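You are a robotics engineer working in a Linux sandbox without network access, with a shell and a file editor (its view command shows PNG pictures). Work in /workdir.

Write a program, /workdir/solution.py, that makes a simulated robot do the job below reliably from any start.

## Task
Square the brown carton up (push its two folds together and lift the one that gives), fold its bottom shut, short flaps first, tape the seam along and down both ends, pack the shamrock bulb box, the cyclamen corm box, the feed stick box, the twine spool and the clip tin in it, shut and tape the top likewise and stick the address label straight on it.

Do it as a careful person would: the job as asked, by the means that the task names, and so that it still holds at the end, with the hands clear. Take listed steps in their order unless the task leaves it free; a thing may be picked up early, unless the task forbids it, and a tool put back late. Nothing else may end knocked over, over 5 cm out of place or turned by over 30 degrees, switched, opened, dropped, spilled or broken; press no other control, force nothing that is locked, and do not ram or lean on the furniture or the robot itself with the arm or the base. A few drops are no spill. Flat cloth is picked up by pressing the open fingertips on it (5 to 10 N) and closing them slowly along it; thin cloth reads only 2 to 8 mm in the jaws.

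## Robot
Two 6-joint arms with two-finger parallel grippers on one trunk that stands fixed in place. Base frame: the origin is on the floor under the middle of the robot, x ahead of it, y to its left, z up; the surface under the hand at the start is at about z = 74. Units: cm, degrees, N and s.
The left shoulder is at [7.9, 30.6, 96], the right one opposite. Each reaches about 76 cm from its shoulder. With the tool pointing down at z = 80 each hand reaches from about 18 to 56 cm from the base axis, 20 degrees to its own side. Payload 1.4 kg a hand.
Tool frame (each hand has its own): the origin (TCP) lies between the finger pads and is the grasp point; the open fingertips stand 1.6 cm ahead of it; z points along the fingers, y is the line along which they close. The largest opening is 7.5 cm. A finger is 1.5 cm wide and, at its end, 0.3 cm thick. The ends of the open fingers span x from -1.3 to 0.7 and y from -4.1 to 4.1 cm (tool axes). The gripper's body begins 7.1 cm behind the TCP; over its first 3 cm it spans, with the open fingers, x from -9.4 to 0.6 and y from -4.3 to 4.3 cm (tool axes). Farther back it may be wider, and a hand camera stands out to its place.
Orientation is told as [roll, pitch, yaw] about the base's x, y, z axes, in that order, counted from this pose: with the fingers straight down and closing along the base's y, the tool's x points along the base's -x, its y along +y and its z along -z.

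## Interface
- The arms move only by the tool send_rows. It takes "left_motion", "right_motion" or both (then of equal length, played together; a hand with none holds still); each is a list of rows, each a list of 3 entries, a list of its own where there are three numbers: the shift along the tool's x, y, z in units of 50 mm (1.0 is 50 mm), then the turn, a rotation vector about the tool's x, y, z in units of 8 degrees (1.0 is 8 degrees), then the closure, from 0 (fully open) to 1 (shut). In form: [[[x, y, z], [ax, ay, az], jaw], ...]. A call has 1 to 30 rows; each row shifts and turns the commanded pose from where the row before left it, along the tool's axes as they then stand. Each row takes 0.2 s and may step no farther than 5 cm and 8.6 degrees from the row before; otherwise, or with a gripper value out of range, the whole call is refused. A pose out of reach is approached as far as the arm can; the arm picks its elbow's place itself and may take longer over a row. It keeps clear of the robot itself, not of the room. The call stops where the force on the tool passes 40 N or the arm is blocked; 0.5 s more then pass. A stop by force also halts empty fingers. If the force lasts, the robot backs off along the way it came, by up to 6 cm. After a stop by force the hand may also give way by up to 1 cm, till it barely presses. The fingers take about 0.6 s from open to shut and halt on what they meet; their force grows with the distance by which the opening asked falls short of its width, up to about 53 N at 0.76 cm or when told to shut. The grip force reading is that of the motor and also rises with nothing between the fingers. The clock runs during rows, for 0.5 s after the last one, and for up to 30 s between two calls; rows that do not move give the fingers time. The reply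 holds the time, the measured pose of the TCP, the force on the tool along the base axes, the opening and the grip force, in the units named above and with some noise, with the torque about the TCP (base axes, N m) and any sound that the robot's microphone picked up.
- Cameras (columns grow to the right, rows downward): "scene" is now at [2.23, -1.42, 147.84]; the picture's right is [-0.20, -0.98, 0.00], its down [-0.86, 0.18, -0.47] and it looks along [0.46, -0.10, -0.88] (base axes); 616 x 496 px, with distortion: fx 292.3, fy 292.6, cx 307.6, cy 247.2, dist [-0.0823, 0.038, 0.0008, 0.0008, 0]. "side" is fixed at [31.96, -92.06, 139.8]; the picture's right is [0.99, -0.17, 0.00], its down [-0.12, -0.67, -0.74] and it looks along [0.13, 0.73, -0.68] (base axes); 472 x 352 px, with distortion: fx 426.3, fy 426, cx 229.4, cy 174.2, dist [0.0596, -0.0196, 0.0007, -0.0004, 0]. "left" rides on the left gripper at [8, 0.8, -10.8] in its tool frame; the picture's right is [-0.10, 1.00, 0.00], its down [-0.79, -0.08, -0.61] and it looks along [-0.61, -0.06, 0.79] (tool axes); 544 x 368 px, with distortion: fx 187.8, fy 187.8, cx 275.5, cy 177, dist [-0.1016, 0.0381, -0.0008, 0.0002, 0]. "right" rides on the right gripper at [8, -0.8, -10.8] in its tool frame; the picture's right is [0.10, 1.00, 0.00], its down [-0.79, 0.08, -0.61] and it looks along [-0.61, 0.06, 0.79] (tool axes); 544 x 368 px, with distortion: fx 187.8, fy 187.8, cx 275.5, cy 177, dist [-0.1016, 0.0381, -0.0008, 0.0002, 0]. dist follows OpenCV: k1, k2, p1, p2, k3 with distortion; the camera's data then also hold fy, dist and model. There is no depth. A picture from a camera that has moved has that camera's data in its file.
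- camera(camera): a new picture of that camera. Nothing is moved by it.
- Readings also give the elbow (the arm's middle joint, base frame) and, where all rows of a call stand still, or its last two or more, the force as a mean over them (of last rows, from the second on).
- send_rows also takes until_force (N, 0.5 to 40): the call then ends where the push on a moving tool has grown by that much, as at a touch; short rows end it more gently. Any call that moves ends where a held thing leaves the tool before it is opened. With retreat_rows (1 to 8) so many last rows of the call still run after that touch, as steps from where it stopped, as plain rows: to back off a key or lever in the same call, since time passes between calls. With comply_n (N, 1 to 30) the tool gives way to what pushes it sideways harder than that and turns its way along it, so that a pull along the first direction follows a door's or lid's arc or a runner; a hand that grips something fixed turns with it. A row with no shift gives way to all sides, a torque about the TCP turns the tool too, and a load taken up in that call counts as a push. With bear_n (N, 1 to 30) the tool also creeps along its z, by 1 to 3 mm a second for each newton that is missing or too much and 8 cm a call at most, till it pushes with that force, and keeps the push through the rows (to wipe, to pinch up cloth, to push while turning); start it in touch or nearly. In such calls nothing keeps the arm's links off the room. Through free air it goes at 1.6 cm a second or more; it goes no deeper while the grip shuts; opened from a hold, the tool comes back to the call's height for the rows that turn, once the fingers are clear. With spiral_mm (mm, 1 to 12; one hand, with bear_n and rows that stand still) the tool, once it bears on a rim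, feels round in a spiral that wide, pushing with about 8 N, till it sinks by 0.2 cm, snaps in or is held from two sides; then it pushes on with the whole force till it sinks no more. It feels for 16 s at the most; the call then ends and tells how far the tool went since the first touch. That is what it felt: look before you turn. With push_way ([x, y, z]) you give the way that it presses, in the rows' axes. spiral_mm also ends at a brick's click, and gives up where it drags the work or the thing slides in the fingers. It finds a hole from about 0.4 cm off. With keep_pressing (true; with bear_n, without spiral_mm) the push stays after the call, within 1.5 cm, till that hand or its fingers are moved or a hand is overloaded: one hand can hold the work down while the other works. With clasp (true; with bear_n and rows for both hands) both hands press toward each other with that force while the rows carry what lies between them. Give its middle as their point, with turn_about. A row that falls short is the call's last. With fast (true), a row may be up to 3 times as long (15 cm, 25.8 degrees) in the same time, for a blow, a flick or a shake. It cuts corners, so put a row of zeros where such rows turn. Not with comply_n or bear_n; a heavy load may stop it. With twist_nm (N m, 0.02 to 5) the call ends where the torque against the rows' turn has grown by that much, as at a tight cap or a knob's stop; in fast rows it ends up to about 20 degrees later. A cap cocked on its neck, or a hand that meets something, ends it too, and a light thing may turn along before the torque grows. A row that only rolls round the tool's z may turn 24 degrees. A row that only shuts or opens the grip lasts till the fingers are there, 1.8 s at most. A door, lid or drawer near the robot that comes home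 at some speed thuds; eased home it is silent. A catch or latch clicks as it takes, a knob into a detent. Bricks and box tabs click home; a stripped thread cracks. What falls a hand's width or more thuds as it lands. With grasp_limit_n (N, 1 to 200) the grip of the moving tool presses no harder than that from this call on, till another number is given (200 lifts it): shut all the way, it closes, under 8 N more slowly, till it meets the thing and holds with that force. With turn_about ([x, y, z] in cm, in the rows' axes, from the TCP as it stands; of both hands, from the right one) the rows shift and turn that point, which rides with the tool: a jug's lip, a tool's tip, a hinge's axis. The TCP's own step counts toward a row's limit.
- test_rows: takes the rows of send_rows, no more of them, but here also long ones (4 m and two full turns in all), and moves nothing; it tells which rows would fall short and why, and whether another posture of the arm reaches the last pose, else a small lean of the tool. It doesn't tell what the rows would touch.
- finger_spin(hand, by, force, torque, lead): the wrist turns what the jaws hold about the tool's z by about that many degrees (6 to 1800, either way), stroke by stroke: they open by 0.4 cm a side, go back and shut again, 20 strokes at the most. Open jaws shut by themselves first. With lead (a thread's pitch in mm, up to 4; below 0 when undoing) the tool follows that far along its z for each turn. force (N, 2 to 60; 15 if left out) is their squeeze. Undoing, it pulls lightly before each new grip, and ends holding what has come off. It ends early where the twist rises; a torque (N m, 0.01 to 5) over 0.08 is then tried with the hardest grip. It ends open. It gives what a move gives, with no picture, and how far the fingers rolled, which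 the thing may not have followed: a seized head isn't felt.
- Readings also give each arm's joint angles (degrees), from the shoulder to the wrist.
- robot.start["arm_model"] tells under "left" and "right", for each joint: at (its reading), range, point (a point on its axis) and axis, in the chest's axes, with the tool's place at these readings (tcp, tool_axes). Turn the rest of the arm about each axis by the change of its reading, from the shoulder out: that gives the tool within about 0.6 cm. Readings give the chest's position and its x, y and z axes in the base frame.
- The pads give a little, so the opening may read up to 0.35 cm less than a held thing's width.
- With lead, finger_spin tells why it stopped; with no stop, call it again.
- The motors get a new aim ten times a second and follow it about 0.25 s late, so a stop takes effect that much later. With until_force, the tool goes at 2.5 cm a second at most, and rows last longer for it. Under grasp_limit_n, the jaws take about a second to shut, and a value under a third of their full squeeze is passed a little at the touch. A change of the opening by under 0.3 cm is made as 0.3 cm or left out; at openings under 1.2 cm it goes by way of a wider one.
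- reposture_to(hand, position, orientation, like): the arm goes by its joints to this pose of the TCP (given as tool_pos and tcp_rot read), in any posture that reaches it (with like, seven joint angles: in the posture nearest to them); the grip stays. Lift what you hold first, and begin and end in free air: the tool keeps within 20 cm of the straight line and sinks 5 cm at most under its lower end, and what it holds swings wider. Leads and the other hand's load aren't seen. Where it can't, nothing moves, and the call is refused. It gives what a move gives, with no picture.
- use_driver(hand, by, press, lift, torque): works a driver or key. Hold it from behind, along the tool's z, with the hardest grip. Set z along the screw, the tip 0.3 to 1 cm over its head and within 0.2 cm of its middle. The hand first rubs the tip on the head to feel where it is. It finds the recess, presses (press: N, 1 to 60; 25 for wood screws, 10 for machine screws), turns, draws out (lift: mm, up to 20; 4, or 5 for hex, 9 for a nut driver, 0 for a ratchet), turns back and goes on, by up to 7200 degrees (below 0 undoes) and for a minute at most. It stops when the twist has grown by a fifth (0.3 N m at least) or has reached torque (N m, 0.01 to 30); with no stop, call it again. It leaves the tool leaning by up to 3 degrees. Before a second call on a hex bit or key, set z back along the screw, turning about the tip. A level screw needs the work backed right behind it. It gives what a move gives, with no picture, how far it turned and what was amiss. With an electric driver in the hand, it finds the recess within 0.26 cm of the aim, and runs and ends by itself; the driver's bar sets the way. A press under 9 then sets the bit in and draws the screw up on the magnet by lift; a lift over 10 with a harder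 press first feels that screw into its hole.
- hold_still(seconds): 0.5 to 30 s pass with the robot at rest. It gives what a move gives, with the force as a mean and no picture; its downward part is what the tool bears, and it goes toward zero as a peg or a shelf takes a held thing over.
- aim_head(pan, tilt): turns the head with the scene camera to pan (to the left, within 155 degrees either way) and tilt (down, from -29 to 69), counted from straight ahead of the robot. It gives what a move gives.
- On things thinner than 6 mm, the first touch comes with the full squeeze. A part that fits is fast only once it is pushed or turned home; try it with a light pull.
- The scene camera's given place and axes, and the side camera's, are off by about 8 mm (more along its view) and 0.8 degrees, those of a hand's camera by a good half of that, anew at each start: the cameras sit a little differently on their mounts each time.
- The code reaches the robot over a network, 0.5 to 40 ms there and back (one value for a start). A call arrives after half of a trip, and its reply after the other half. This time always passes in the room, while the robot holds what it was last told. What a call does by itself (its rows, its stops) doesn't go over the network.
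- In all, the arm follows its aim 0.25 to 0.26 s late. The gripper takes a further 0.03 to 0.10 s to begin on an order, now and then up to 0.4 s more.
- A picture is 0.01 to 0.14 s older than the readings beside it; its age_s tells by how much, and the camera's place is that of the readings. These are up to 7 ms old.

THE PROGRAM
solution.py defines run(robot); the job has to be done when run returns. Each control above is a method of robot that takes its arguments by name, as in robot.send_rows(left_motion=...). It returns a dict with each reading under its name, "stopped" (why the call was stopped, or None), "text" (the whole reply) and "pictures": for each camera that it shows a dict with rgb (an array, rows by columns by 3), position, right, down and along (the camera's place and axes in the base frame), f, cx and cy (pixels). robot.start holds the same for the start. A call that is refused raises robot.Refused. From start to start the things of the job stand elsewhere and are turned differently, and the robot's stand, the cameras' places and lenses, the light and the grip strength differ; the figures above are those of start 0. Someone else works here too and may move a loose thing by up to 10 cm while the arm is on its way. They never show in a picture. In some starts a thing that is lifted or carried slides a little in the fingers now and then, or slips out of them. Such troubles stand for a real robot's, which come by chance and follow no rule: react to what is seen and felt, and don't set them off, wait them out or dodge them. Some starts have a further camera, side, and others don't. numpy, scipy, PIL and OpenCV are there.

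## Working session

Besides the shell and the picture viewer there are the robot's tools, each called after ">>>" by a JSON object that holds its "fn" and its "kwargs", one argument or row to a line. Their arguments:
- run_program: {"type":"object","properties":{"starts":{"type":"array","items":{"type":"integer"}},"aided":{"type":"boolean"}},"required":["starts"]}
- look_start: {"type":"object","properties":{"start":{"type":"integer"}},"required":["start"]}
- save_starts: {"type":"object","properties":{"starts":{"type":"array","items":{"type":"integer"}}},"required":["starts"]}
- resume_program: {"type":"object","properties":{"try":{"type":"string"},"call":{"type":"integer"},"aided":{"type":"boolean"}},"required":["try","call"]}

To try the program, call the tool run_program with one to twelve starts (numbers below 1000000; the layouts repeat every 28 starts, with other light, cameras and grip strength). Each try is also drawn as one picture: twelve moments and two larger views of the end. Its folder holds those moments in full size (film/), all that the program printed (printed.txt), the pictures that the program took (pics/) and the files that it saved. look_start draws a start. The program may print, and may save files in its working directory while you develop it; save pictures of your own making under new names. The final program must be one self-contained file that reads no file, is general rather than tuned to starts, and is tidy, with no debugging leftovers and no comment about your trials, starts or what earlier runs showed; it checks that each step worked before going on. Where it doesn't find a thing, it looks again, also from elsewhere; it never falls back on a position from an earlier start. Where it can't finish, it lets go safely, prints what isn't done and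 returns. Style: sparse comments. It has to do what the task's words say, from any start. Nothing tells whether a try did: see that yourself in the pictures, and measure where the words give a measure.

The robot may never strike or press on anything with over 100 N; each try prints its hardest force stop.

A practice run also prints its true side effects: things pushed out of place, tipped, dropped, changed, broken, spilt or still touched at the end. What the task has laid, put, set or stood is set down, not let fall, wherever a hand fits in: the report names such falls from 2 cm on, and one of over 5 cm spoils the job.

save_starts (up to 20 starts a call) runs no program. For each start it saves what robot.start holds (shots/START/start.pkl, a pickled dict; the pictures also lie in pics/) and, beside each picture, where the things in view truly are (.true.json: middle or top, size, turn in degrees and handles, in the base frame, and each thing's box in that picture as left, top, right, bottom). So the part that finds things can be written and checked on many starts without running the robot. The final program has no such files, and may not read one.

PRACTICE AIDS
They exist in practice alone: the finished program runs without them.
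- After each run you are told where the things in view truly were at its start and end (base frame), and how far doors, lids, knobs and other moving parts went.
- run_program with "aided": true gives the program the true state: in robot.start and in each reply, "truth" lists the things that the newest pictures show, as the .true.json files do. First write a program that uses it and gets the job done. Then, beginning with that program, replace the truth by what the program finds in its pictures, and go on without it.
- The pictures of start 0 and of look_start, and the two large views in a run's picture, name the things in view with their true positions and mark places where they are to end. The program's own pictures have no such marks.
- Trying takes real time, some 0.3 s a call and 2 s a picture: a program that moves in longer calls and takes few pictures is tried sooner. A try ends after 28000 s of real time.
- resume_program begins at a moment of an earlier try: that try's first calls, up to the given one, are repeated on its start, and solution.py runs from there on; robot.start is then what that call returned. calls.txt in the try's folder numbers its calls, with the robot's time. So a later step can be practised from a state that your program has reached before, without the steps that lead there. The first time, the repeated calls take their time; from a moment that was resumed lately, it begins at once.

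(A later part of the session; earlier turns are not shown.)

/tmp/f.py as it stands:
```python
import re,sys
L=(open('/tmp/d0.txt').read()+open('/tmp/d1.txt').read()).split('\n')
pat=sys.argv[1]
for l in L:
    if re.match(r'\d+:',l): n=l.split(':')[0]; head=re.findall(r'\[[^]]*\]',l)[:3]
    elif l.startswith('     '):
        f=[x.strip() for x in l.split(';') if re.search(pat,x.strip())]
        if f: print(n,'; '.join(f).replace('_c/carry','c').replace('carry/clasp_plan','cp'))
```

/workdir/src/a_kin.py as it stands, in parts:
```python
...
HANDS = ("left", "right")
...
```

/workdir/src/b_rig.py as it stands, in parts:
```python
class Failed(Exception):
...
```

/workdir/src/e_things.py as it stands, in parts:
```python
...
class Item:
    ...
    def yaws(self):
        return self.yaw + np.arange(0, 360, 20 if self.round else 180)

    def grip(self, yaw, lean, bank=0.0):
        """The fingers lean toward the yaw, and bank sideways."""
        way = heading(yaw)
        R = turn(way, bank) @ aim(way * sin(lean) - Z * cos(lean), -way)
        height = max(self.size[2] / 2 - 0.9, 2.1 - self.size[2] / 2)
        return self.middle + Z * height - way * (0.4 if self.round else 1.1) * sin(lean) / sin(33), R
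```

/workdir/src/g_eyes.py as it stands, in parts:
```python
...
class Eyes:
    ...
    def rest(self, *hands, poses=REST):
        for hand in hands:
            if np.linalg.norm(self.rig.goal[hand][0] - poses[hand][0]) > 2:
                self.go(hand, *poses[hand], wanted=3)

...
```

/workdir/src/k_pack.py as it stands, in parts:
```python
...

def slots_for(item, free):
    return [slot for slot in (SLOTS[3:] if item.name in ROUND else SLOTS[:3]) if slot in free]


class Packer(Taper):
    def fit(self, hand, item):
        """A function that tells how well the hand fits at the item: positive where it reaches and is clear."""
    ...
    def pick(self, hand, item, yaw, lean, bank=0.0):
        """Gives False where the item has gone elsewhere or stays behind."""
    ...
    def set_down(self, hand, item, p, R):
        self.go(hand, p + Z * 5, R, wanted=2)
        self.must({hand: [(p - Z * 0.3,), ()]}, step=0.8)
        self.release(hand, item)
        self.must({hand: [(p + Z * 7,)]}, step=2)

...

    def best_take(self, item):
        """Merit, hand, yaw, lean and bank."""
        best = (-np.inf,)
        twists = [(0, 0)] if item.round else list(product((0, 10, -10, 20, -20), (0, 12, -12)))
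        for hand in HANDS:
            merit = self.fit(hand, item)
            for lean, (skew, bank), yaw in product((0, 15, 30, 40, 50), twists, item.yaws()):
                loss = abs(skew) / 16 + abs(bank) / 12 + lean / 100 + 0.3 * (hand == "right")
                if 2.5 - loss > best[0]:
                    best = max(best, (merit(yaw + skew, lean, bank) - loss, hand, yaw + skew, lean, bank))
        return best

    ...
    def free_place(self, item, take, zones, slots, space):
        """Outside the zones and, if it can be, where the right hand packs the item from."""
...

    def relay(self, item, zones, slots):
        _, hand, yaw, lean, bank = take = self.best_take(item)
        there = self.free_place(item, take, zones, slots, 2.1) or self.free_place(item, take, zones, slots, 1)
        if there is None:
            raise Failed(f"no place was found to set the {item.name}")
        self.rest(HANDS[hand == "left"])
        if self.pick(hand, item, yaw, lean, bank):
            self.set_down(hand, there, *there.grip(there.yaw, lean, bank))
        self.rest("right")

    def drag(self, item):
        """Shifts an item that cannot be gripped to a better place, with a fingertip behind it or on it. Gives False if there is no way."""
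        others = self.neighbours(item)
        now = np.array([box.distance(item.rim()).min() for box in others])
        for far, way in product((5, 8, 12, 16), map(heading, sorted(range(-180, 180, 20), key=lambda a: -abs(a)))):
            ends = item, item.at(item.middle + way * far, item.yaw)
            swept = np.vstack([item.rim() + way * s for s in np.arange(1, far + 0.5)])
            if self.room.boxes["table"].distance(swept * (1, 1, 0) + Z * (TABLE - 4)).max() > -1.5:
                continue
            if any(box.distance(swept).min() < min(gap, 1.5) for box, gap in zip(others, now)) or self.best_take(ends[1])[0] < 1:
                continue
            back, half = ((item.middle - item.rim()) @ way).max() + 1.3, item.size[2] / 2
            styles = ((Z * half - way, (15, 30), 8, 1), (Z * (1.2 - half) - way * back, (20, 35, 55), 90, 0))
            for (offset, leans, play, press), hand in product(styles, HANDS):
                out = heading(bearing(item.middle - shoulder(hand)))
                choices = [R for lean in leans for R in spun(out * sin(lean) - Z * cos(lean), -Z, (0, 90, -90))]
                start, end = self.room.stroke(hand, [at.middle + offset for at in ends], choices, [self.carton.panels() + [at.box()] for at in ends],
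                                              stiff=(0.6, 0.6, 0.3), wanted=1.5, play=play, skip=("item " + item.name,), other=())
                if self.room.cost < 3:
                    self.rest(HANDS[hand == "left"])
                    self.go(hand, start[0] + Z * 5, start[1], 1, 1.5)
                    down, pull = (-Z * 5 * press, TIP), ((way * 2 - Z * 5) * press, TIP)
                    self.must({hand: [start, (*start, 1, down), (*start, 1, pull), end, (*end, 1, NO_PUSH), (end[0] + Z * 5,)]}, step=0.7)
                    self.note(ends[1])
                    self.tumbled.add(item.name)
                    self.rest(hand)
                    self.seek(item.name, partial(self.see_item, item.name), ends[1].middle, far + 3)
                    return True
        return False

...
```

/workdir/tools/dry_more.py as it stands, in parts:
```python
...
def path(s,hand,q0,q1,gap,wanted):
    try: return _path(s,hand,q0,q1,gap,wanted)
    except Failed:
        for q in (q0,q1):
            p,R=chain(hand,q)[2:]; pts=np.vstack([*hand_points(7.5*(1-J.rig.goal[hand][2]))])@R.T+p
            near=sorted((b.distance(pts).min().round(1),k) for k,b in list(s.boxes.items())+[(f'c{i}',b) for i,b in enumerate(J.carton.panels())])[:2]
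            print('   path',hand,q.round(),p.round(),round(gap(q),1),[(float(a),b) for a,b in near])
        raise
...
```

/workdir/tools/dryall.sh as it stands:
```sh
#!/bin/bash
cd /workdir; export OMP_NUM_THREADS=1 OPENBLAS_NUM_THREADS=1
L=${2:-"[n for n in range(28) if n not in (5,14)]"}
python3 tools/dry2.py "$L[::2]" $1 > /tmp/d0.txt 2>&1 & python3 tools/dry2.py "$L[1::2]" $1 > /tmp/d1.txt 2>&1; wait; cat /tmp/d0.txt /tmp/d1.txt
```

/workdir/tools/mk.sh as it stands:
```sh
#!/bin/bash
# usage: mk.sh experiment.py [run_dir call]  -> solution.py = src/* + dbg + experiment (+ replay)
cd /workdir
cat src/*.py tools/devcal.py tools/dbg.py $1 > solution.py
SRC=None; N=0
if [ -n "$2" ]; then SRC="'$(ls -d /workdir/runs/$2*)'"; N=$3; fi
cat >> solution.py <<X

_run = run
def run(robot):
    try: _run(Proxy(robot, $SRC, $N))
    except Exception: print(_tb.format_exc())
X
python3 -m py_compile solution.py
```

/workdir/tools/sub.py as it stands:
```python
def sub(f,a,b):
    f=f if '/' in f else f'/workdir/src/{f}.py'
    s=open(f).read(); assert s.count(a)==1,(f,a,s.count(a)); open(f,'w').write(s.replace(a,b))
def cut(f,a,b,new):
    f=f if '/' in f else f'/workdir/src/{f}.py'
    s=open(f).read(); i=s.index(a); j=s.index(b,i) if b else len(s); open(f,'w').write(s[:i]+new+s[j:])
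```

View /workdir/v/top10.png

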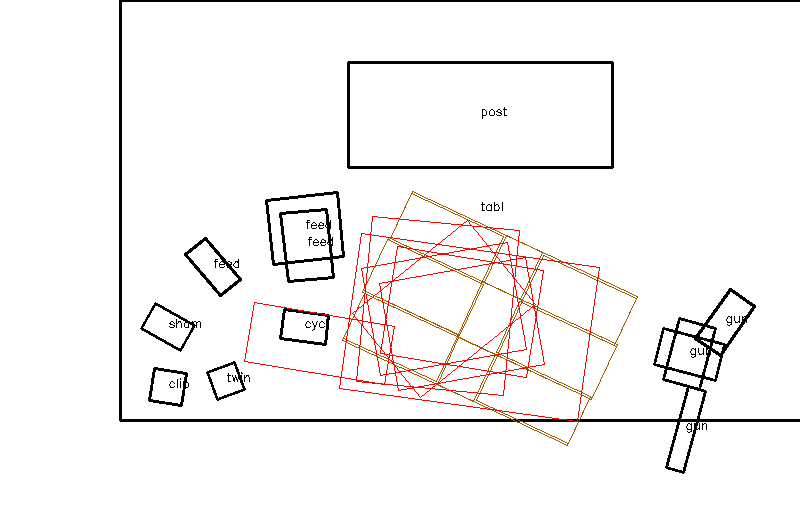

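```bash
cd /workdir && python3 - <<'E'
import sys; sys.path.insert(0,'tools')
from sub import *
sub('k_pack','''    def best_take(self, item):''','''    def best_take(self, item, hands=HANDS, leans=(0, 15, 30, 40, 50)):''')
sub('k_pack','''        for hand in HANDS:
            merit = self.fit(hand, item)
            for lean, (skew, bank), yaw in product((0, 15, 30, 40, 50), twists, item.yaws()):''','''        for hand in hands:
            merit = self.fit(hand, item)
            for lean, (skew, bank), yaw in product(leans, twists, item.yaws()):''')
cut('k_pack','    def relay(','    def drag(','''    def relay(self, item, zones, slots):
        takes = sorted((self.best_take(item, [hand], [lean]) for hand in HANDS for lean in (0, 15, 30, 45)), reverse=True)
        for space, take in product((2.1, 1), [take for take in takes if take[0] >= min(takes[0][0], 0.2)]):
            there = self.free_place(item, take, zones, slots, space)
            if there:
                break
        else:
            raise Failed(f"no place was found to set the {item.name}")
        _, hand, yaw, lean, bank = take
        self.rest(HANDS[hand == "left"])
        if self.pick(hand, item, yaw, lean, bank):
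            self.set_down(hand, there, *there.grip(there.yaw, lean, bank))
        self.rest("right")

''')
sub('k_pack','(0, 15, 30, 45)), reverse','LEANS), reverse')
sub('k_pack','leans=(0, 15, 30, 40, 50))','leans=LEANS)')
sub('k_pack','''

def slots_for(''','''LEANS = (0, 15, 30, 40, 50)


def slots_for(''')
E
sed -n 1,10p src/k_pack.py; (tools/dryall.sh 99 > /tmp/all.txt 2>&1 &) ; sleep 570; cat /tmp/d0.txt /tmp/d1.txt | grep -v "^     " | cut -c1-260
```

```text
# Along the seam, across it, the end toward which the fingers lean, and their leans: three for boxes, two for round things.
SLOTS = [(6.5, -3.3, 1, (31, 35, 27)), (6.4, 2.3, 1, (31, 35, 27)), (-6.4, 2.3, -1, (31, 35, 27)), (-6.4, -3.4, -1, (34, 37)), (-0.7, -3.4, -1, (0, 5))]
LEANS = (0, 15, 30, 40, 50)


def slots_for(item, free):
    return [slot for slot in (SLOTS[3:] if item.name in ROUND else SLOTS[:3]) if slot in free]

0: r[ 47. -25.] s[ 43.5 -17. ] p[ 41. -17.] tw>33,10 fe>38,2 cy>36,20 [r-59 l1] | d R d d d R cy>36,20 R d sh>36,12 fe>36,4 d 36s 
2: r[ 52. -24.] s[ 45. -17.] p[ 43. -17.] cy>40,4 tw>38,14 fe>48,14 [r-67 l18] | d R d d d R cy>40,24 fe>48,14 R d cy>40,4 sh>40,4 cl>40,4 d 40s 
4: r[ 47. -17.] s[ 43.5 -17. ] p[ 41. -17.] cl>36,34 fe>36,24 [r-61 l50] | d R d d d R R d cl>36,4 sh>36,4 cy>36,4 tw>33,4 d 39s 
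7: r[ 52. -18.] s[ 45. -17.] p[ 43. -17.] fe>40,32 cy>56,17 [r-60 l50] | d R d d d R R d fe>40,4 sh>40,4 tw>38,4 cy>40,4 cl>40,4 d 42s 
9: r[ 44. -17.] s[ 43.5 -17. ] p[ 41. -21.] sh>30,14 fe>40,12 slide[-2.  4.]-15 [r-60 l2] | d R d d d fe>36,4 R R d cy>33,-0 tw>28,-0 cl>30,-0 d 39s 
11: r[ 47. -17.] s[ 43.5 -17. ] p[ 41. -23.] sh>36,30 drag-cy[-5.  0.] cy>53,32 slide[-7.  4.]-19 [r-68 l57] | d R d d d R R d sh>36,-3 cl>36,-3 cy>36,-3 fe>36,-3 d 45s 
13: r[ 47. -27.] s[ 41. -17.] p[ 41. -25.] tw>33,2 sh>36,12 slide[-8.  0.]0 [r-70 l40] | d R d d d R R d cl>36,-3 fe>36,-3 drag-cy[-12.  -0.] cy>36,-3 d 42s 
16: r[ 44. -18.] s[ 43.5 -19. ] p[ 41. -26.] cy>30,32 fe>53,22 [r-60 l50] | d R d d d R R d cy>33,-6 sh>30,-3 fe>30,-6 cl>30,-8 d 41s 
18: r[ 52. -17.] s[ 45. -17.] p[ 43. -17.] sh>40,20 cy>53,17 slide[-2. -0.]-12 [r-58 l52] | d R d d d R R d tw>38,4 cy>40,4 fe>40,4 cl>40,4 d 44s 
20: r[ 44. -28.] s[ 41. -28.] p[ 41. -28.] sh>30,-0 cy>30,12 slide[-3. -1.]-21 [r-59 l27] | d R d d d R R d drag-cl[-4.  3.] cl>30,-10 d 48s 
22: r[ 44. -23.] s[ 43.5 -24. ] p[ 41. -31.] sh>30,24 drag-cy[-5. -0.] cy>43,27 [r-60 l50] | d R d d d R R d fe>33,-10 cy>33,-10 cl>30,-13 d 45s 
24: r[ 44. -21.] s[ 43.5 -20. ] p[ 41. -28.] cy>26,30 [r-62 l23] | d R d d d R R d cl>28,-8 fe>26,-3 d 41s 
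26: r[ 44. -17.] s[ 43.5 -17. ] p[ 41. -21.] sh>30,24 fe>30,37 [r-60 l50] | d R d d d R R d fe>33,-0 tw>28,-0 cy>33,-0 cl>30,-0 d 47s 
1: r[ 44. -17.] s[ 43.5 -17. ] p[ 41. -17.] cy>30,27 slide[-3. -0.]9 [r-68 l17] | d R d d d R R d sh>30,4 fe>30,4 cl>30,4 drag-tw[-1.  8.] tw>28,-0 d 40s 
3: r[ 52. -19.] s[ 45. -17.] p[ 43. -17.] cy>40,7 [r-58 l2] | d R d d d R R d cy>40,4 tw>38,4 fe>40,4 sh>40,7 cl>40,4 d 39s 
6: r[ 44. -24.] s[ 43.5 -24. ] p[ 41. -23.] cy>30,14 slide[-3. -0.]-17 [r-58 l2] | d R d d d R fe>43,-3 tw>28,-6 R d sh>30,2 fe>30,-3 cl>30,-3 d 42s 
8: r[ 47. -17.] s[ 43.5 -17. ] p[ 41. -17.] fe>48,17 tw>33,7 slide[-13.   3.]-31 [r-68 l-8] | d R d d d R R d cy>36,4 sh>36,4 cl>36,4 d 41s 
10: r[ 44. -23.] s[ 43.5 -24. ] p[ 41. -27.] cl>30,22 sh>40,22 fe>50,14 drag-cy[-5. -0.] cy>58,24 slide[-2.  3.]17 [r-69 l42] | d R d d d R R d cl>30,-8 cy>30,-6 d 49s 
12: r[ 52. -18.] s[ 45. -17.] p[ 43. -17.] sh>40,27 cy>50,4 [r-59 l1] | d R d d d R cl>66,22 R d sh>40,7 fe>40,7 tw>38,4 cl>40,4 drag-cy[-5. -0.] cy>40,4 d 46s 
15: r[ 47. -17.] s[ 43.5 -17. ] p[ 41. -17.] sh>48,24 cl>50,34 slide[-0.  3.]24 [r-58 l52] | d R d d d R R d fe>36,4 sh>36,4 cl>36,4 cy>36,4 tw>33,4 d 44s 
17: r[ 44. -22.] s[ 43.5 -23. ] p[ 41. -22.] slide[-3. -1.]-23 [r-58 l2] | d R d d d R R d cl>30,-0 tw>28,-3 drag-cy[-5. -0.] cy>30,-0 d 40s 
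19: r[ 47. -17.] s[ 43.5 -17. ] p[ 41. -17.] tw>33,2 cy>36,12 [r-79 l46] | d R d d d R R d sh>36,4 fe>36,4 cl>36,4 d 45s 
21: r[ 47. -17.] s[ 43.5 -17. ] p[ 41. -17.] fe>36,10 tw>33,20 sh>36,30 slide[-6.  4.]13 [r-48 l17] | d R d d d R fe>43,20 R d sh>36,4 cy>36,4 cl>36,2 d 59s 
23: r[ 44. -17.] s[ 43.5 -17. ] p[ 41. -17.] cy>30,22 fe>40,22 slide[-3. -0.]-17 [r-58 l2] | d R d d d R R d sh>30,4 tw>28,2 cl>30,4 d 48s 
25: r[ 47. -18.] s[ 43.5 -17. ] p[ 41. -17.] cl>36,14 drag-sh[-4. -3.] sh>48,17 slide[-3.  3.]-18 [r-58 l67] | d R d d d R R d fe>36,4 tw>33,2 drag-cy[-15.   5.] cy>36,4 d 51s 
```

```bash
cd /workdir; pgrep -af dry2; cat /tmp/d0.txt /tmp/d1.txt | grep -c "^[0-9]"; grep FAIL /tmp/d0.txt /tmp/d1.txt; python3 /tmp/f.py '^(?!12:label/take_label).*hit'
```

```text
26
16 6:c hitl feeder 0.4
20 2:c hitl feeder l 0.9; 6:c hitl feeder l 0.3
1 2:c hitl feeder l 0.7
10 2:c hitl feeder l 0.2
12 6:c hitl feeder l 0.2
23 2:c hitl feeder l 0.9
27 6:c hitl feeder l 0.6
```

```bash
cd /workdir && tools/mk.sh exp/job.py && cat tools/sum.sh tools/lg.sh && cat tools/dbg.py | head -70
```

```text
#!/bin/bash
# sum.sh [suffix] [tail] : looks, steps, sounds and failures of a run
cd /workdir; W=${W:-150} tools/lg.sh $1 | grep "^runs\|SEE\|STEP\|DONE\|>>\|^ carton\|Fail\|Error\|line [0-9]\|^[A-Z!]" | sed -E 's/ (moved|turned)\[[^]]*\]//g; s/File "solution.py",//' | tail -${2:-60}
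#!/bin/bash
# lg.sh [run suffix] : compact log of the last run (live part)
cd /workdir; d=$(ls -d runs/*${1} | tail -1); echo $d
awk '/======== live/{n=NR} {a[NR]=$0} END{for(i=n+1;i<=NR;i++)print a[i]}' $d/log.txt | sed -E 's/\[ +/[/g; s/ +/ /g; s/\.( |\])/\1/g; s/-0( |\])/0\1/g; s/, /,/g; s/ \([0-9]+ parts,res [0-9.]+\)//' | grep -v "^ *[~^]* *$" | cut -c1-${W:-200}

# ---- debugging helpers (development only)
import time as _time
np.set_printoptions(precision=2, suppress=True, linewidth=200)
_SKIP = ("_tool_pos","_tcp_rot","_ft_force","_torque","_opening","_gripper_force","_joint angles","_elbow","chest ","head pan","clock","joints allow","mean force","stops so far")
def extra(r):
    return " | ".join(l for l in r["text"].split("\n") if not any(s in l for s in _SKIP))
def show(rig, tag, hands=HANDS):
    r = rig.last
    for h in hands:
        p, R = rig.pose(h)
        print(f"#{Proxy.me.n} {tag} {h[0]} p{p.round(1)} e{(p-rig.goal[h][0]).round(1)} rpy{to_rpy(R).round(0)} er{rotvec(R@rig.goal[h][1].T).round(1)} F{rig.force(h).round(1)} m{margin(h,*rig.reading(h)):.0f} o{rig.opening(h)}")
    e = extra(r)
    if e or r["stopped"]: print("     >>", r["stopped"], e[:400])
def truth(rig, key="carton", full=False):
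    out=[]
    for t in Proxy.me.newest.get("truth", []):
        if key in t["name"]:
            n=t["name"].replace("brown carton","C")
            if full: print("   ", t)
            elif "now" in t: out.append(f"{n.replace(' bottom flap','-B').replace(' top flap','-T')}={t['now']:.0f}")
            else: out.append(f"{n}@{t.get('centre',t.get('top'))} y{t.get('yaw')} t{t.get('tilt')}")
    if out: print("     T:", "; ".join(out))
import builtins as _b
_log = open("log.txt", "w")
def print(*a, **k):
    _b.print(*a, **k, file=_log); _log.flush()
import pickle as _pk, traceback as _tb
class Proxy:
    """Records replies; on a resume, hands the recorded ones back first."""
    def __init__(self, robot, source=None, upto=0):
        self.robot, self.n, self.old, self.upto = robot, 0, [], upto
        self.out = open("rec.pkl", "wb"); self.source=source
        if source:
            with open(source + "/rec.pkl", "rb") as f:
                for _ in range(upto + 1): self.old.append(_pk.load(f))
            self.Refused = robot.Refused if robot else Exception
            self.start = self.unpack(self.old[0][2]); _pk.dump(self.old[0], self.out)
        else:
            self.Refused = robot.Refused
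            self.start = robot.start; _pk.dump(("start", {}, self.pack(robot.start)), self.out)
        Proxy.me = self; self.newest = self.start
    def pack(self, r):
        r = dict(r); r["pictures"] = {k: dict(v, rgb=cv2.imencode(".png", np.ascontiguousarray(v["rgb"]))[1]) for k, v in r.get("pictures", {}).items()}
        return r
    def unpack(self, r):
        r = dict(r); r["pictures"] = {k: dict(v, rgb=cv2.imdecode(v["rgb"], 1)) for k, v in r["pictures"].items()}
        return r
    def __getattr__(self, name):
        def call(**k):
            if self.n < self.upto:
                self.n += 1
                rec = self.old[self.n]
                if rec[0] != name: raise RuntimeError(f"replay differs at {self.n}: {rec[0]} vs {name}")
                for key in k:
                    if key.endswith("motion"):
                        a, b = ([r[0] + r[1] + [r[2]] for r in d.get(key, [])] for d in (k, rec[1]))
                        if np.shape(a) != np.shape(b) or np.abs(np.sum(a, 0) - np.sum(b, 0)).max() > 0.03: print("!! replay rows differ at", self.n)
                _pk.dump(rec, self.out)
                if self.n == self.upto: print("======== live from", self.n)
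                self.newest = self.unpack(rec[2]); return self.newest
            if self.robot is None: raise SystemExit("end of record")
            r = getattr(self.robot, name)(**k)
            self.n += 1
            _pk.dump((name, k, self.pack(r)), self.out); self.out.flush()
            self.newest = r
            return r
        return call

def devcal(rig,start):
```

>>> {"fn": "run_program", "kwargs": {
  "starts": [0,2,3,6,7,8,9,11,13,17,20,22],
  "aided": true
}}

```text
start 0: the program ran to its end; ended at 917 s after 398 calls; force stops 0; side effects: sp feed on the floor; picture: runs/104_start0/film.png
truly, at the start (base frame, cm): brown carton middle [42.2, -27.3, 74.2], turned -89.0 degrees; shamrock bulb box middle [46.5, 17.8, 76.0], turned -52.0 degrees; brown carton inside top [37.8, -27.4, 82.8], turned -89.0 degrees; cyclamen corm box middle [48.0, -6.2, 76.0], turned 93.0 degrees; feed stick box middle [40.2, 1.1, 75.2], turned 100.0 degrees; twine spool middle [35.6, -8.7, 75.9], turned -150.0 degrees; clip tin middle [49.7, 4.9, 75.5], turned -59.0 degrees; address label middle [63.3, -5.1, 81.5], turned -101.0 degrees; brown carton left bottom flap middle [33.2, -24.0, 74.9], turned to 0.0 degrees (shut 90.0, open 0.0); brown carton front bottom flap middle [32.8, -27.5, 74.2], turned to 0.0 degrees (shut 90.0, open 0.0); brown carton left wall middle [42.1, -23.8, 74.9], turned to 2.0 degrees (shut 90.0, open 0.0); brown carton back bottom flap middle [33.1, -44.5, 75.2], turned to 0.0 degrees (shut 90.0, open 0.0); brown carton left top flap middle [51.1, -23.7, 74.9], turned to 0.0 degrees (shut 90.0, open 0.0); spider plantlet middle [49.9, 53.3, 79.8], turned 90.0 degrees; brown carton front top flap middle [51.6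, -27.2, 74.2], turned to 0.0 degrees (shut 90.0, open 0.0); brown carton back wall middle [42.5, -44.3, 75.2], turned to 178.0 degrees (shut 90.0, open 0.0)
truly, at the end (base frame, cm): brown carton middle [31.5, 17.8, 79.2], turned 11.0 degrees; shamrock bulb box middle [34.3, 11.9, 78.1], turned -120.0 degrees; brown carton inside top [33.2, 9.3, 74.8], turned 11.0 degrees; cyclamen corm box middle [39.7, 8.7, 77.1], turned 54.0 degrees; feed stick box middle [23.4, 20.7, 1.2], turned -52.0 degrees; twine spool middle [33.1, 5.3, 76.3], turned 149.0 degrees; clip tin middle [27.3, 4.7, 76.2], turned -175.0 degrees; address label middle [64.8, -3.8, 81.5], turned -121.0 degrees; brown carton front top flap middle [31.5, 17.9, 88.6], turned to -1.4 degrees (shut 90.0, open 0.0); spider plantlet middle [49.9, 53.3, 79.8], turned 90.0 degrees; red tape gun middle [43.4, -66.9, 76.9], turned -120.0 degrees; spider plantlet middle [56.9, 53.3, 79.8], turned 90.0 degrees; blue vial middle [51.5, 64.0, 78.1], turned 90.0 degrees; brown carton left top flap middle [21.2, 7.0, 88.2], turned to -1.4 degrees (shut 90.0, open 0.0); brown carton right top flap middle [45.3, 11.7, 88.2], turned to 0.0 degrees (shut 90.0, open 0.0); brown carton front bottom flap middle [32.4, 13.6, 74.2], turned to 90.1 degrees (shut 90.0, open 0.0)
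truly, parts that move: brown carton left bottom flap turns from 90 (shut) to 0 (open) degrees: 0 at the start, 0 to 129.3 on the way, 89.8 at the end; brown carton front bottom flap turns from 90 (shut) to 0 (open) degrees: 0 at the start, -0.7 to 90.3 on the way, 90.1 at the end; brown carton left wall turns from 90 (shut) to 0 (open) degrees: 2 at the start, 2 to 112 on the way, 89.3 at the end; brown carton back bottom flap turns from 90 (shut) to 0 (open) degrees: 0 at the start, 0 to 90.3 on the way, 90.1 at the end; brown carton left top flap turns from 90 (shut) to 0 (open) degrees: 0 at the start, -1.4 to 0 on the way, -1.4 at the end; brown carton front top flap turns from 90 (shut) to 0 (open) degrees: 0 at the start, -5.7 to 1.3 on the way, -1.4 at the end; brown carton back wall turns from 90 (shut) to 0 (open) degrees: 178 at the start, 45 to 178 on the way, 90.7 at the end; brown carton right bottom flap turns from 90 (shut) to 0 (open) degrees: -0 at the start, -0 to 131.7 on the way, 89.8 at the end

start 2: the program ran to its end; ended at 1546 s after 689 calls; force stops 0; side effects: none; picture: runs/104_start2/film.png
truly, at the start (base frame, cm): shamrock bulb box middle [59.7, 20.5, 76.0], turned 99.0 degrees; brown carton inside top [47.6, -21.7, 82.8], turned -97.0 degrees; cyclamen corm box middle [48.9, 2.1, 76.0], turned -167.0 degrees; feed stick box middle [55.7, 10.1, 75.2], turned -175.0 degrees; twine spool middle [55.4, -5.6, 75.9], turned -93.0 degrees; clip tin middle [71.7, 20.4, 75.5], turned -76.0 degrees; address label middle [67.8, -2.4, 81.5], turned -113.0 degrees; brown carton left bottom flap middle [43.5, -17.7, 74.9], turned to 0.0 degrees (shut 90.0, open 0.0); brown carton front bottom flap middle [42.7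, -21.2, 74.2], turned to 0.0 degrees (shut 90.0, open 0.0); brown carton left wall middle [52.5, -18.8, 74.9], turned to 2.0 degrees (shut 90.0, open 0.0); brown carton back bottom flap middle [40.8, -38.0, 75.2], turned to 0.0 degrees (shut 90.0, open 0.0); brown carton right bottom flap middle [40.8, -41.6, 74.5], turned to -0.0 degrees (shut 90.0, open 0.0); brown carton left top flap middle [61.4, -19.8, 74.9], turned to 0.0 degrees (shut 90.0, open 0.0); brown carton back wall middle [50.1, -39.1, 75.2], turned to 178.0 degrees (shut 90.0, open 0.0); brown carton front top flap middle [61.4, -23.3, 74.2], turned to 0.0 degrees (shut 90.0, open 0.0); spider plantlet middle [54.9, 58.3, 79.8], turned 90.0 degrees
truly, at the end (base frame, cm): brown carton middle [45.0, -22.4, 79.3], turned -62.0 degrees; shamrock bulb box middle [30.2, -21.4, 76.7], turned 0.0 degrees; brown carton inside top [37.3, -26.5, 74.8], turned -62.0 degrees; cyclamen corm box middle [35.4, -35.9, 76.7], turned 118.0 degrees; feed stick box middle [40.1, -32.5, 75.9], turned 101.0 degrees; twine spool middle [32.5, -30.4, 76.2], turned 3.0 degrees; clip tin middle [35.6, -26.4, 75.9], turned 116.0 degrees; address label middle [67.8, -2.4, 81.5], turned -113.0 degrees; brown carton back top flap middle [29.9, -30.8, 88.6], turned to 1.3 degrees (shut 90.0, open 0.0); brown carton right top flap middle [41.3, -34.2, 86.2], turned to 57.6 degrees (shut 90.0, open 0.0); brown carton back wall middle [29.8, -30.8, 79.2], turned to 91.3 degrees (shut 90.0, open 0.0); brown carton right wall middle [43.1, -37.4, 79.3], turned to 88.7 degrees (shut 90.0, open 0.0); red tape gun middle [44.2, -66.1, 76.9], turned -106.0 degrees; brown carton right bottom flap middle [41.0, -33.6, 74.6], turned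 to 89.7 degrees (shut 90.0, open 0.0); brown carton back bottom flap middle [33.6, -28.8, 74.2], turned to 89.9 degrees (shut 90.0, open 0.0); brown carton left top flap middle [32.3, -16.8, 88.1], turned to 14.8 degrees (shut 90.0, open 0.0)
truly, parts that move: brown carton left bottom flap turns from 90 (shut) to 0 (open) degrees: 0 at the start, 0 to 132 on the way, 89.7 at the end; brown carton front bottom flap turns from 90 (shut) to 0 (open) degrees: 0 at the start, -0.1 to 90.3 on the way, 89.9 at the end; brown carton left wall turns from 90 (shut) to 0 (open) degrees: 2 at the start, 2 to 111.6 on the way, 88.7 at the end; brown carton back bottom flap turns from 90 (shut) to 0 (open) degrees: 0 at the start, 0 to 90.3 on the way, 89.9 at the end; brown carton right bottom flap turns from 90 (shut) to 0 (open) degrees: -0 at the start, -0 to 130.7 on the way, 89.7 at the end; brown carton left top flap turns from 90 (shut) to 0 (open) degrees: 0 at the start, 0 to 36.7 on the way, 14.8 at the end; brown carton back wall turns from 90 (shut) to 0 (open) degrees: 178 at the start, 45 to 178 on the way, 91.3 at the end; brown carton front top flap turns from 90 (shut) to 0 (open) degrees: 0 at the start, -3.1 to 2.2 on the way, 1.2 at the end

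start 3: the program ran to its end; ended at 1303 s after 508 calls; force stops 0; side effects: none; picture: runs/104_start3/film.png
truly, at the start (base frame, cm): shamrock bulb box middle [60.2, 28.1, 76.0], turned 102.0 degrees; brown carton inside top [47.2, -16.4, 82.8], turned -88.0 degrees; cyclamen corm box middle [46.9, 2.3, 76.0], turned 136.0 degrees; feed stick box middle [53.0, 13.9, 75.2], turned 5.0 degrees; twine spool middle [51.3, 21.6, 75.9], turned -7.0 degrees; clip tin middle [69.1, 16.1, 75.5], turned -35.0 degrees; address label middle [64.7, 3.5, 81.5], turned -85.0 degrees; brown carton left bottom flap middle [42.6, -13.1, 74.9], turned to 0.0 degrees (shut 90.0, open 0.0); brown carton front bottom flap middle [42.3, -16.6, 74.2], turned to 0.0 degrees (shut 90.0, open 0.0); brown carton left wall middle [51.6, -12.7, 74.9], turned to 2.0 degrees (shut 90.0, open 0.0); brown carton back bottom flap middle [43.0, -33.6, 75.2], turned to 0.0 degrees (shut 90.0, open 0.0); brown carton right bottom flap middle [43.5, -37.1, 74.5], turned to -0.0 degrees (shut 90.0, open 0.0); brown carton back wall middle [52.4, -33.2, 75.2], turned to 178.0 degrees (shut 90.0, open 0.0); brown carton left top flap middle [60.6, -12.4, 74.9], turned to 0.0 degrees (shut 90.0, open 0.0); brown carton front top flap middle [61.1, -15.9, 74.2], turned to 0.0 degrees (shut 90.0, open 0.0); spider plantlet middle [54.8, 63.3, 79.8], turned 90.0 degrees
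truly, at the end (base frame, cm): brown carton middle [51.7, -11.5, 79.2], turned -53.0 degrees; shamrock bulb box middle [43.5, -8.3, 76.7], turned -56.0 degrees; brown carton inside top [44.8, -16.8, 74.8], turned -53.0 degrees; cyclamen corm box middle [45.5, -23.9, 76.7], turned 134.0 degrees; feed stick box middle [51.4, -18.2, 75.9], turned -51.0 degrees; twine spool middle [41.8, -17.6, 76.2], turned -80.0 degrees; clip tin middle [38.4, -13.2, 76.2], turned 4.0 degrees; address label middle [40.4, -18.8, 84.5], turned -144.0 degrees; spider plantlet middle [54.8, 63.3, 79.8], turned 90.0 degrees; brown carton back wall middle [37.9, -22.1, 79.2], turned to 89.9 degrees (shut 90.0, open 0.0); brown carton back top flap middle [41.3, -19.4, 84.3], turned to 90.2 degrees (shut 90.0, open 0.0); brown carton right top flap middle [49.6, -23.0, 83.9], turned to 90.0 degrees (shut 90.0, open 0.0); brown carton right wall middle [52.2, -26.5, 79.2], turned to 90.1 degrees (shut 90.0, open 0.0); spider plantlet middle [61.8, 63.3, 79.8], turned 90.0 degrees
truly, parts that move: brown carton left bottom flap turns from 90 (shut) to 0 (open) degrees: 0 at the start, 0 to 128.5 on the way, 89.7 at the end; brown carton front bottom flap turns from 90 (shut) to 0 (open) degrees: 0 at the start, -0.6 to 90.3 on the way, 90 at the end; brown carton left wall turns from 90 (shut) to 0 (open) degrees: 2 at the start, 2 to 110.7 on the way, 90.1 at the end; brown carton back bottom flap turns from 90 (shut) to 0 (open) degrees: 0 at the start, -0.8 to 90.3 on the way, 90 at the end; brown carton right bottom flap turns from 90 (shut) to 0 (open) degrees: -0 at the start, -0 to 129.5 on the way, 89.7 at the end; brown carton back wall turns from 90 (shut) to 0 (open) degrees: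 178 at the start, 45 to 178 on the way, 89.9 at the end; brown carton left top flap turns from 90 (shut) to 0 (open) degrees: 0 at the start, 0 to 126.3 on the way, 90 at the end; brown carton front top flap turns from 90 (shut) to 0 (open) degrees: 0 at the start, -3 to 90.3 on the way, 90.2 at the end

start 6: the program ran to its end; ended at 1431 s after 575 calls; force stops 0; side effects: none; picture: runs/104_start6/film.png
truly, at the start (base frame, cm): brown carton middle [35.5, -26.9, 74.2], turned -71.0 degrees; shamrock bulb box middle [31.5, 3.8, 76.0], turned 163.0 degrees; brown carton inside top [31.2, -28.4, 82.8], turned -71.0 degrees; cyclamen corm box middle [41.5, -6.5, 76.0], turned -94.0 degrees; feed stick box middle [43.1, 2.5, 75.2], turned 167.0 degrees; twine spool middle [41.1, 12.5, 75.9], turned -65.0 degrees; clip tin middle [63.1, 8.6, 75.5], turned 84.0 degrees; address label middle [57.8, -2.8, 81.5], turned -85.0 degrees; spider plantlet middle [44.9, 53.3, 79.8], turned 90.0 degrees; brown carton left bottom flap middle [25.8, -26.5, 74.9], turned to 0.0 degrees (shut 90.0, open 0.0); brown carton left wall middle [34.3, -23.6, 74.9], turned to 2.0 degrees (shut 90.0, open 0.0); brown carton front bottom flap middle [26.6, -30.0, 74.2], turned to 0.0 degrees (shut 90.0, open 0.0); brown carton left top flap middle [42.8, -20.7, 74.9], turned to 0.0 degrees (shut 90.0, open 0.0); spider plantlet middle [51.9, 53.3, 79.8], turned 90.0 degrees; brown carton front top flap middle [44.3, -23.9, 74.2], turned to 0.0 degrees (shut 90.0, open 0.0); brown carton back bottom flap middle [32.1, -46.1, 75.2], turned to 0.0 degrees (shut 90.0, open 0.0)
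truly, at the end (base frame, cm): brown carton middle [50.1, -20.2, 79.3], turned -55.0 degrees; shamrock bulb box middle [40.6, -17.9, 77.8], turned -67.0 degrees; brown carton inside top [43.0, -25.2, 74.8], turned -55.0 degrees; cyclamen corm box middle [43.7, -33.0, 76.8], turned 124.0 degrees; feed stick box middle [47.1, -21.6, 75.9], turned 114.0 degrees; twine spool middle [36.4, -22.6, 76.7], turned 39.0 degrees; clip tin middle [42.1, -25.2, 77.0], turned -159.0 degrees; address label middle [39.4, -26.2, 84.6], turned -144.0 degrees; spider plantlet middle [44.9, 53.3, 79.8], turned 90.0 degrees; brown carton back top flap middle [39.4, -27.7, 84.4], turned to 90.1 degrees (shut 90.0, open 0.0); brown carton back wall middle [35.9, -30.2, 79.3], turned to 90.1 degrees (shut 90.0, open 0.0); spider plantlet middle [51.9, 53.3, 79.8], turned 90.0 degrees; blue vial middle [46.5, 64.0, 78.1], turned 90.0 degrees; brown carton right top flap middle [47.6, -31.6, 84.0], turned to 89.9 degrees (shut 90.0, open 0.0); blue vial middle [52.5, 64.0, 78.1], turned 90.0 degrees; cuttings block middle [55.5, 53.5, 76.1], turned -90.0 degrees
truly, parts that move: brown carton left bottom flap turns from 90 (shut) to 0 (open) degrees: 0 at the start, 0 to 127.5 on the way, 89.7 at the end; brown carton left wall turns from 90 (shut) to 0 (open) degrees: 2 at the start, 2 to 134.5 on the way, 89.9 at the end; brown carton front bottom flap turns from 90 (shut) to 0 (open) degrees: 0 at the start, -1.6 to 90.3 on the way, 89.6 at the end; brown carton left top flap turns from 90 (shut) to 0 (open) degrees: 0 at the start, 0 to 109.8 on the way, 89.9 at the end; brown carton front top flap turns from 90 (shut) to 0 (open) degrees: 0 at the start, -0.9 to 90.3 on the way, 90.1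 at the end; brown carton back bottom flap turns from 90 (shut) to 0 (open) degrees: 0 at the start, -0.3 to 90.3 on the way, 89.6 at the end; brown carton back wall turns from 90 (shut) to 0 (open) degrees: 178 at the start, 45.5 to 178 on the way, 90.1 at the end; brown carton back top flap turns from 90 (shut) to 0 (open) degrees: 0 at the start, -0.7 to 90.3 on the way, 90.1 at the end

start 7: the program ran to its end; ended at 1627 s after 739 calls; force stops 0; side effects: none; picture: runs/104_start7/film.png
truly, at the start (base frame, cm): shamrock bulb box middle [40.9, 22.1, 76.0], turned 21.0 degrees; brown carton inside top [50.0, -16.5, 82.8], turned -90.0 degrees; cyclamen corm box middle [51.5, 3.5, 76.0], turned -94.0 degrees; feed stick box middle [41.7, 5.8, 75.2], turned -128.0 degrees; twine spool middle [51.0, 23.6, 75.9], turned 97.0 degrees; clip tin middle [63.5, 24.3, 75.5], turned 62.0 degrees; address label middle [64.0, 4.0, 81.5], turned -90.0 degrees; brown carton left bottom flap middle [45.5, -13.0, 74.9], turned to 0.0 degrees (shut 90.0, open 0.0); brown carton front bottom flap middle [45.1, -16.5, 74.2], turned to 0.0 degrees (shut 90.0, open 0.0); brown carton left wall middle [54.5, -13.0, 74.9], turned to 2.0 degrees (shut 90.0, open 0.0); spider plantlet middle [54.8, 63.3, 79.8], turned 90.0 degrees; brown carton back bottom flap middle [45.1, -33.5, 75.2], turned to 0.0 degrees (shut 90.0, open 0.0); brown carton right bottom flap middle [45.5, -37.0, 74.5], turned to -0.0 degrees (shut 90.0, open 0.0); spider plantlet middle [61.8, 63.3, 79.8], turned 90.0 degrees
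truly, at the end (base frame, cm): brown carton middle [52.8, -9.5, 79.4], turned -91.0 degrees; shamrock bulb box middle [39.1, -17.5, 76.7], turned -91.0 degrees; brown carton inside top [44.1, -9.3, 74.8], turned -91.0 degrees; cyclamen corm box middle [47.3, -3.9, 76.8], turned -96.0 degrees; feed stick box middle [47.7, -16.1, 76.0], turned 89.0 degrees; twine spool middle [39.8, -6.7, 76.5], turned -179.0 degrees; clip tin middle [38.7, -10.9, 77.0], turned -22.0 degrees; address label middle [64.0, 4.0, 81.5], turned -90.0 degrees; red tape gun middle [47.9, -60.5, 76.9], turned -105.0 degrees; spider plantlet middle [54.8, 63.3, 79.8], turned 90.0 degrees; brown carton right wall middle [43.8, -21.5, 79.3], turned to 89.9 degrees (shut 90.0, open 0.0); brown carton right top flap middle [43.9, -17.2, 84.3], turned to 86.3 degrees (shut 90.0, open 0.0); spider plantlet middle [61.8, 63.3, 79.8], turned 90.0 degrees
truly, parts that move: brown carton left bottom flap turns from 90 (shut) to 0 (open) degrees: 0 at the start, 0 to 133.1 on the way, 89.7 at the end; brown carton front bottom flap turns from 90 (shut) to 0 (open) degrees: 0 at the start, -1 to 90.3 on the way, 89.6 at the end; brown carton left wall turns from 90 (shut) to 0 (open) degrees: 2 at the start, 2 to 135 on the way, 90 at the end; brown carton back bottom flap turns from 90 (shut) to 0 (open) degrees: 0 at the start, 0 to 90.3 on the way, 89.6 at the end; brown carton right bottom flap turns from 90 (shut) to 0 (open) degrees: -0 at the start, -0 to 130.2 on the way, 89.7 at the end; brown carton back wall turns from 90 (shut) to 0 (open) degrees: 178 at the start, 45 to 178 on the way, 90.1 at the end; brown carton back top flap turns from 90 (shut) to 0 (open) degrees: 0 at the start, -1.6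 to 41.2 on the way, 34.2 at the end; brown carton left top flap turns from 90 (shut) to 0 (open) degrees: 0 at the start, 0 to 124.8 on the way, 86.4 at the end

start 8: the program ran to its end; ended at 1698 s after 781 calls; force stops 0; side effects: none; picture: runs/104_start8/film.png
truly, at the start (base frame, cm): brown carton middle [48.2, -15.7, 74.2], turned -67.0 degrees; shamrock bulb box middle [43.4, 31.4, 76.0], turned -11.0 degrees; brown carton inside top [44.1, -17.4, 82.8], turned -67.0 degrees; cyclamen corm box middle [36.6, 17.3, 76.0], turned 165.0 degrees; feed stick box middle [36.3, 4.7, 75.2], turned 81.0 degrees; twine spool middle [50.9, 8.7, 75.9], turned 70.0 degrees; clip tin middle [54.4, 25.6, 75.5], turned -22.0 degrees; address label middle [60.2, 8.6, 81.5], turned -95.0 degrees; brown carton left bottom flap middle [38.6, -15.9, 74.9], turned to 0.0 degrees (shut 90.0, open 0.0); brown carton front bottom flap middle [39.6, -19.3, 74.2], turned to 0.0 degrees (shut 90.0, open 0.0); brown carton left wall middle [46.8, -12.4, 74.9], turned to 2.0 degrees (shut 90.0, open 0.0); brown carton back bottom flap middle [46.2, -35.0, 75.2], turned to 0.0 degrees (shut 90.0, open 0.0); spider plantlet middle [49.8, 68.3, 79.8], turned 90.0 degrees; brown carton left top flap middle [55.1, -8.9, 74.9], turned to 0.0 degrees (shut 90.0, open 0.0); brown carton front top flap middle [56.8, -12.0, 74.2], turned to 0.0 degrees (shut 90.0, open 0.0); brown carton right bottom flap middle [47.9, -38.1, 74.5], turned to -0.0 degrees (shut 90.0, open 0.0)
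truly, at the end (base frame, cm): brown carton middle [46.5, -14.5, 79.3], turned -50.0 degrees; shamrock bulb box middle [41.3, -27.7, 77.1], turned -43.0 degrees; brown carton inside top [39.8, -20.1, 74.8], turned -50.0 degrees; cyclamen corm box middle [37.0, -13.5, 76.7], turned -52.0 degrees; feed stick box middle [47.4, -21.3, 75.9], turned 131.0 degrees; twine spool middle [32.0, -17.3, 77.1], turned 123.0 degrees; address label middle [60.2, 8.7, 81.5], turned -95.0 degrees; brown carton back top flap middle [34.9, -24.4, 88.0], turned to 30.6 degrees (shut 90.0, open 0.0); brown carton back wall middle [33.3, -25.8, 79.2], turned to 90.7 degrees (shut 90.0, open 0.0); brown carton right top flap middle [44.9, -26.2, 84.2], turned to 86.3 degrees (shut 90.0, open 0.0); red tape gun middle [50.1, -60.8, 76.9], turned -102.0 degrees; spider plantlet middle [49.8, 68.3, 79.8], turned 90.0 degrees; brown carton back bottom flap middle [36.6, -23.0, 74.2], turned to 89.9 degrees (shut 90.0, open 0.0); brown carton left top flap middle [34.9, -14.1, 84.4], turned to 84.1 degrees (shut 90.0, open 0.0); brown carton right bottom flap middle [44.9, -26.2, 74.6], turned to 89.7 degrees (shut 90.0, open 0.0); spider plantlet middle [56.8, 68.3, 79.8], turned 90.0 degrees
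truly, parts that move: brown carton left bottom flap turns from 90 (shut) to 0 (open) degrees: 0 at the start, 0 to 129.3 on the way, 89.7 at the end; brown carton front bottom flap turns from 90 (shut) to 0 (open) degrees: 0 at the start, -0.6 to 90.3 on the way, 89.9 at the end; brown carton left wall turns from 90 (shut) to 0 (open) degrees: 2 at the start, 2 to 135 on the way, 89.3 at the end; brown carton back bottom flap turns from 90 (shut) to 0 (open) degrees: 0 at the start, 0 to 90.3 on the way, 89.9 at the end; brown carton left top flap turns from 90 (shut) to 0 (open) degrees: 0 at the start, 0 to 124.5 on the way, 84.1 at the end; brown carton front top flap turns from 90 (shut) to 0 (open) degrees: 0 at the start, -3.1 to 2.1 on the way, -0 at the end; brown carton right bottom flap turns from 90 (shut) to 0 (open) degrees: -0 at the start, -0 to 133.7 on the way, 89.7 at the end; brown carton back wall turns from 90 (shut) to 0 (open) degrees: 178 at the start, 45 to 178 on the way, 90.7 at the end

start 9: the program ran to its end; ended at 1274 s after 506 calls; force stops 0; side effects: none; picture: runs/104_start9/film.png
truly, at the start (base frame, cm): brown carton middle [37.0, -19.0, 74.2], turned -73.0 degrees; shamrock bulb box middle [37.9, 1.1, 76.0], turned 152.0 degrees; brown carton inside top [32.7, -20.3, 82.8], turned -73.0 degrees; cyclamen corm box middle [30.2, 27.9, 76.0], turned -170.0 degrees; feed stick box middle [41.3, 13.0, 75.2], turned 34.0 degrees; twine spool middle [52.2, 25.0, 75.9], turned -69.0 degrees; clip tin middle [62.5, 21.8, 75.5], turned 86.0 degrees; address label middle [53.4, 9.4, 81.5], turned -98.0 degrees; brown carton left wall middle [36.0, -15.7, 74.9], turned to 2.0 degrees (shut 90.0,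 open 0.0); brown carton left bottom flap middle [27.4, -18.2, 74.9], turned to 0.0 degrees (shut 90.0, open 0.0); brown carton front bottom flap middle [28.0, -21.7, 74.2], turned to 0.0 degrees (shut 90.0, open 0.0); brown carton left top flap middle [44.6, -13.1, 74.9], turned to 0.0 degrees (shut 90.0, open 0.0); brown carton front top flap middle [46.0, -16.4, 74.2], turned to 0.0 degrees (shut 90.0, open 0.0); brown carton back wall middle [41.8, -35.3, 75.2], turned to 178.0 degrees (shut 90.0, open 0.0); brown carton back bottom flap middle [32.8, -38.0, 75.2], turned to 0.0 degrees (shut 90.0, open 0.0); brown carton back top flap middle [50.8, -32.7, 75.2], turned to 0.0 degrees (shut 90.0, open 0.0)
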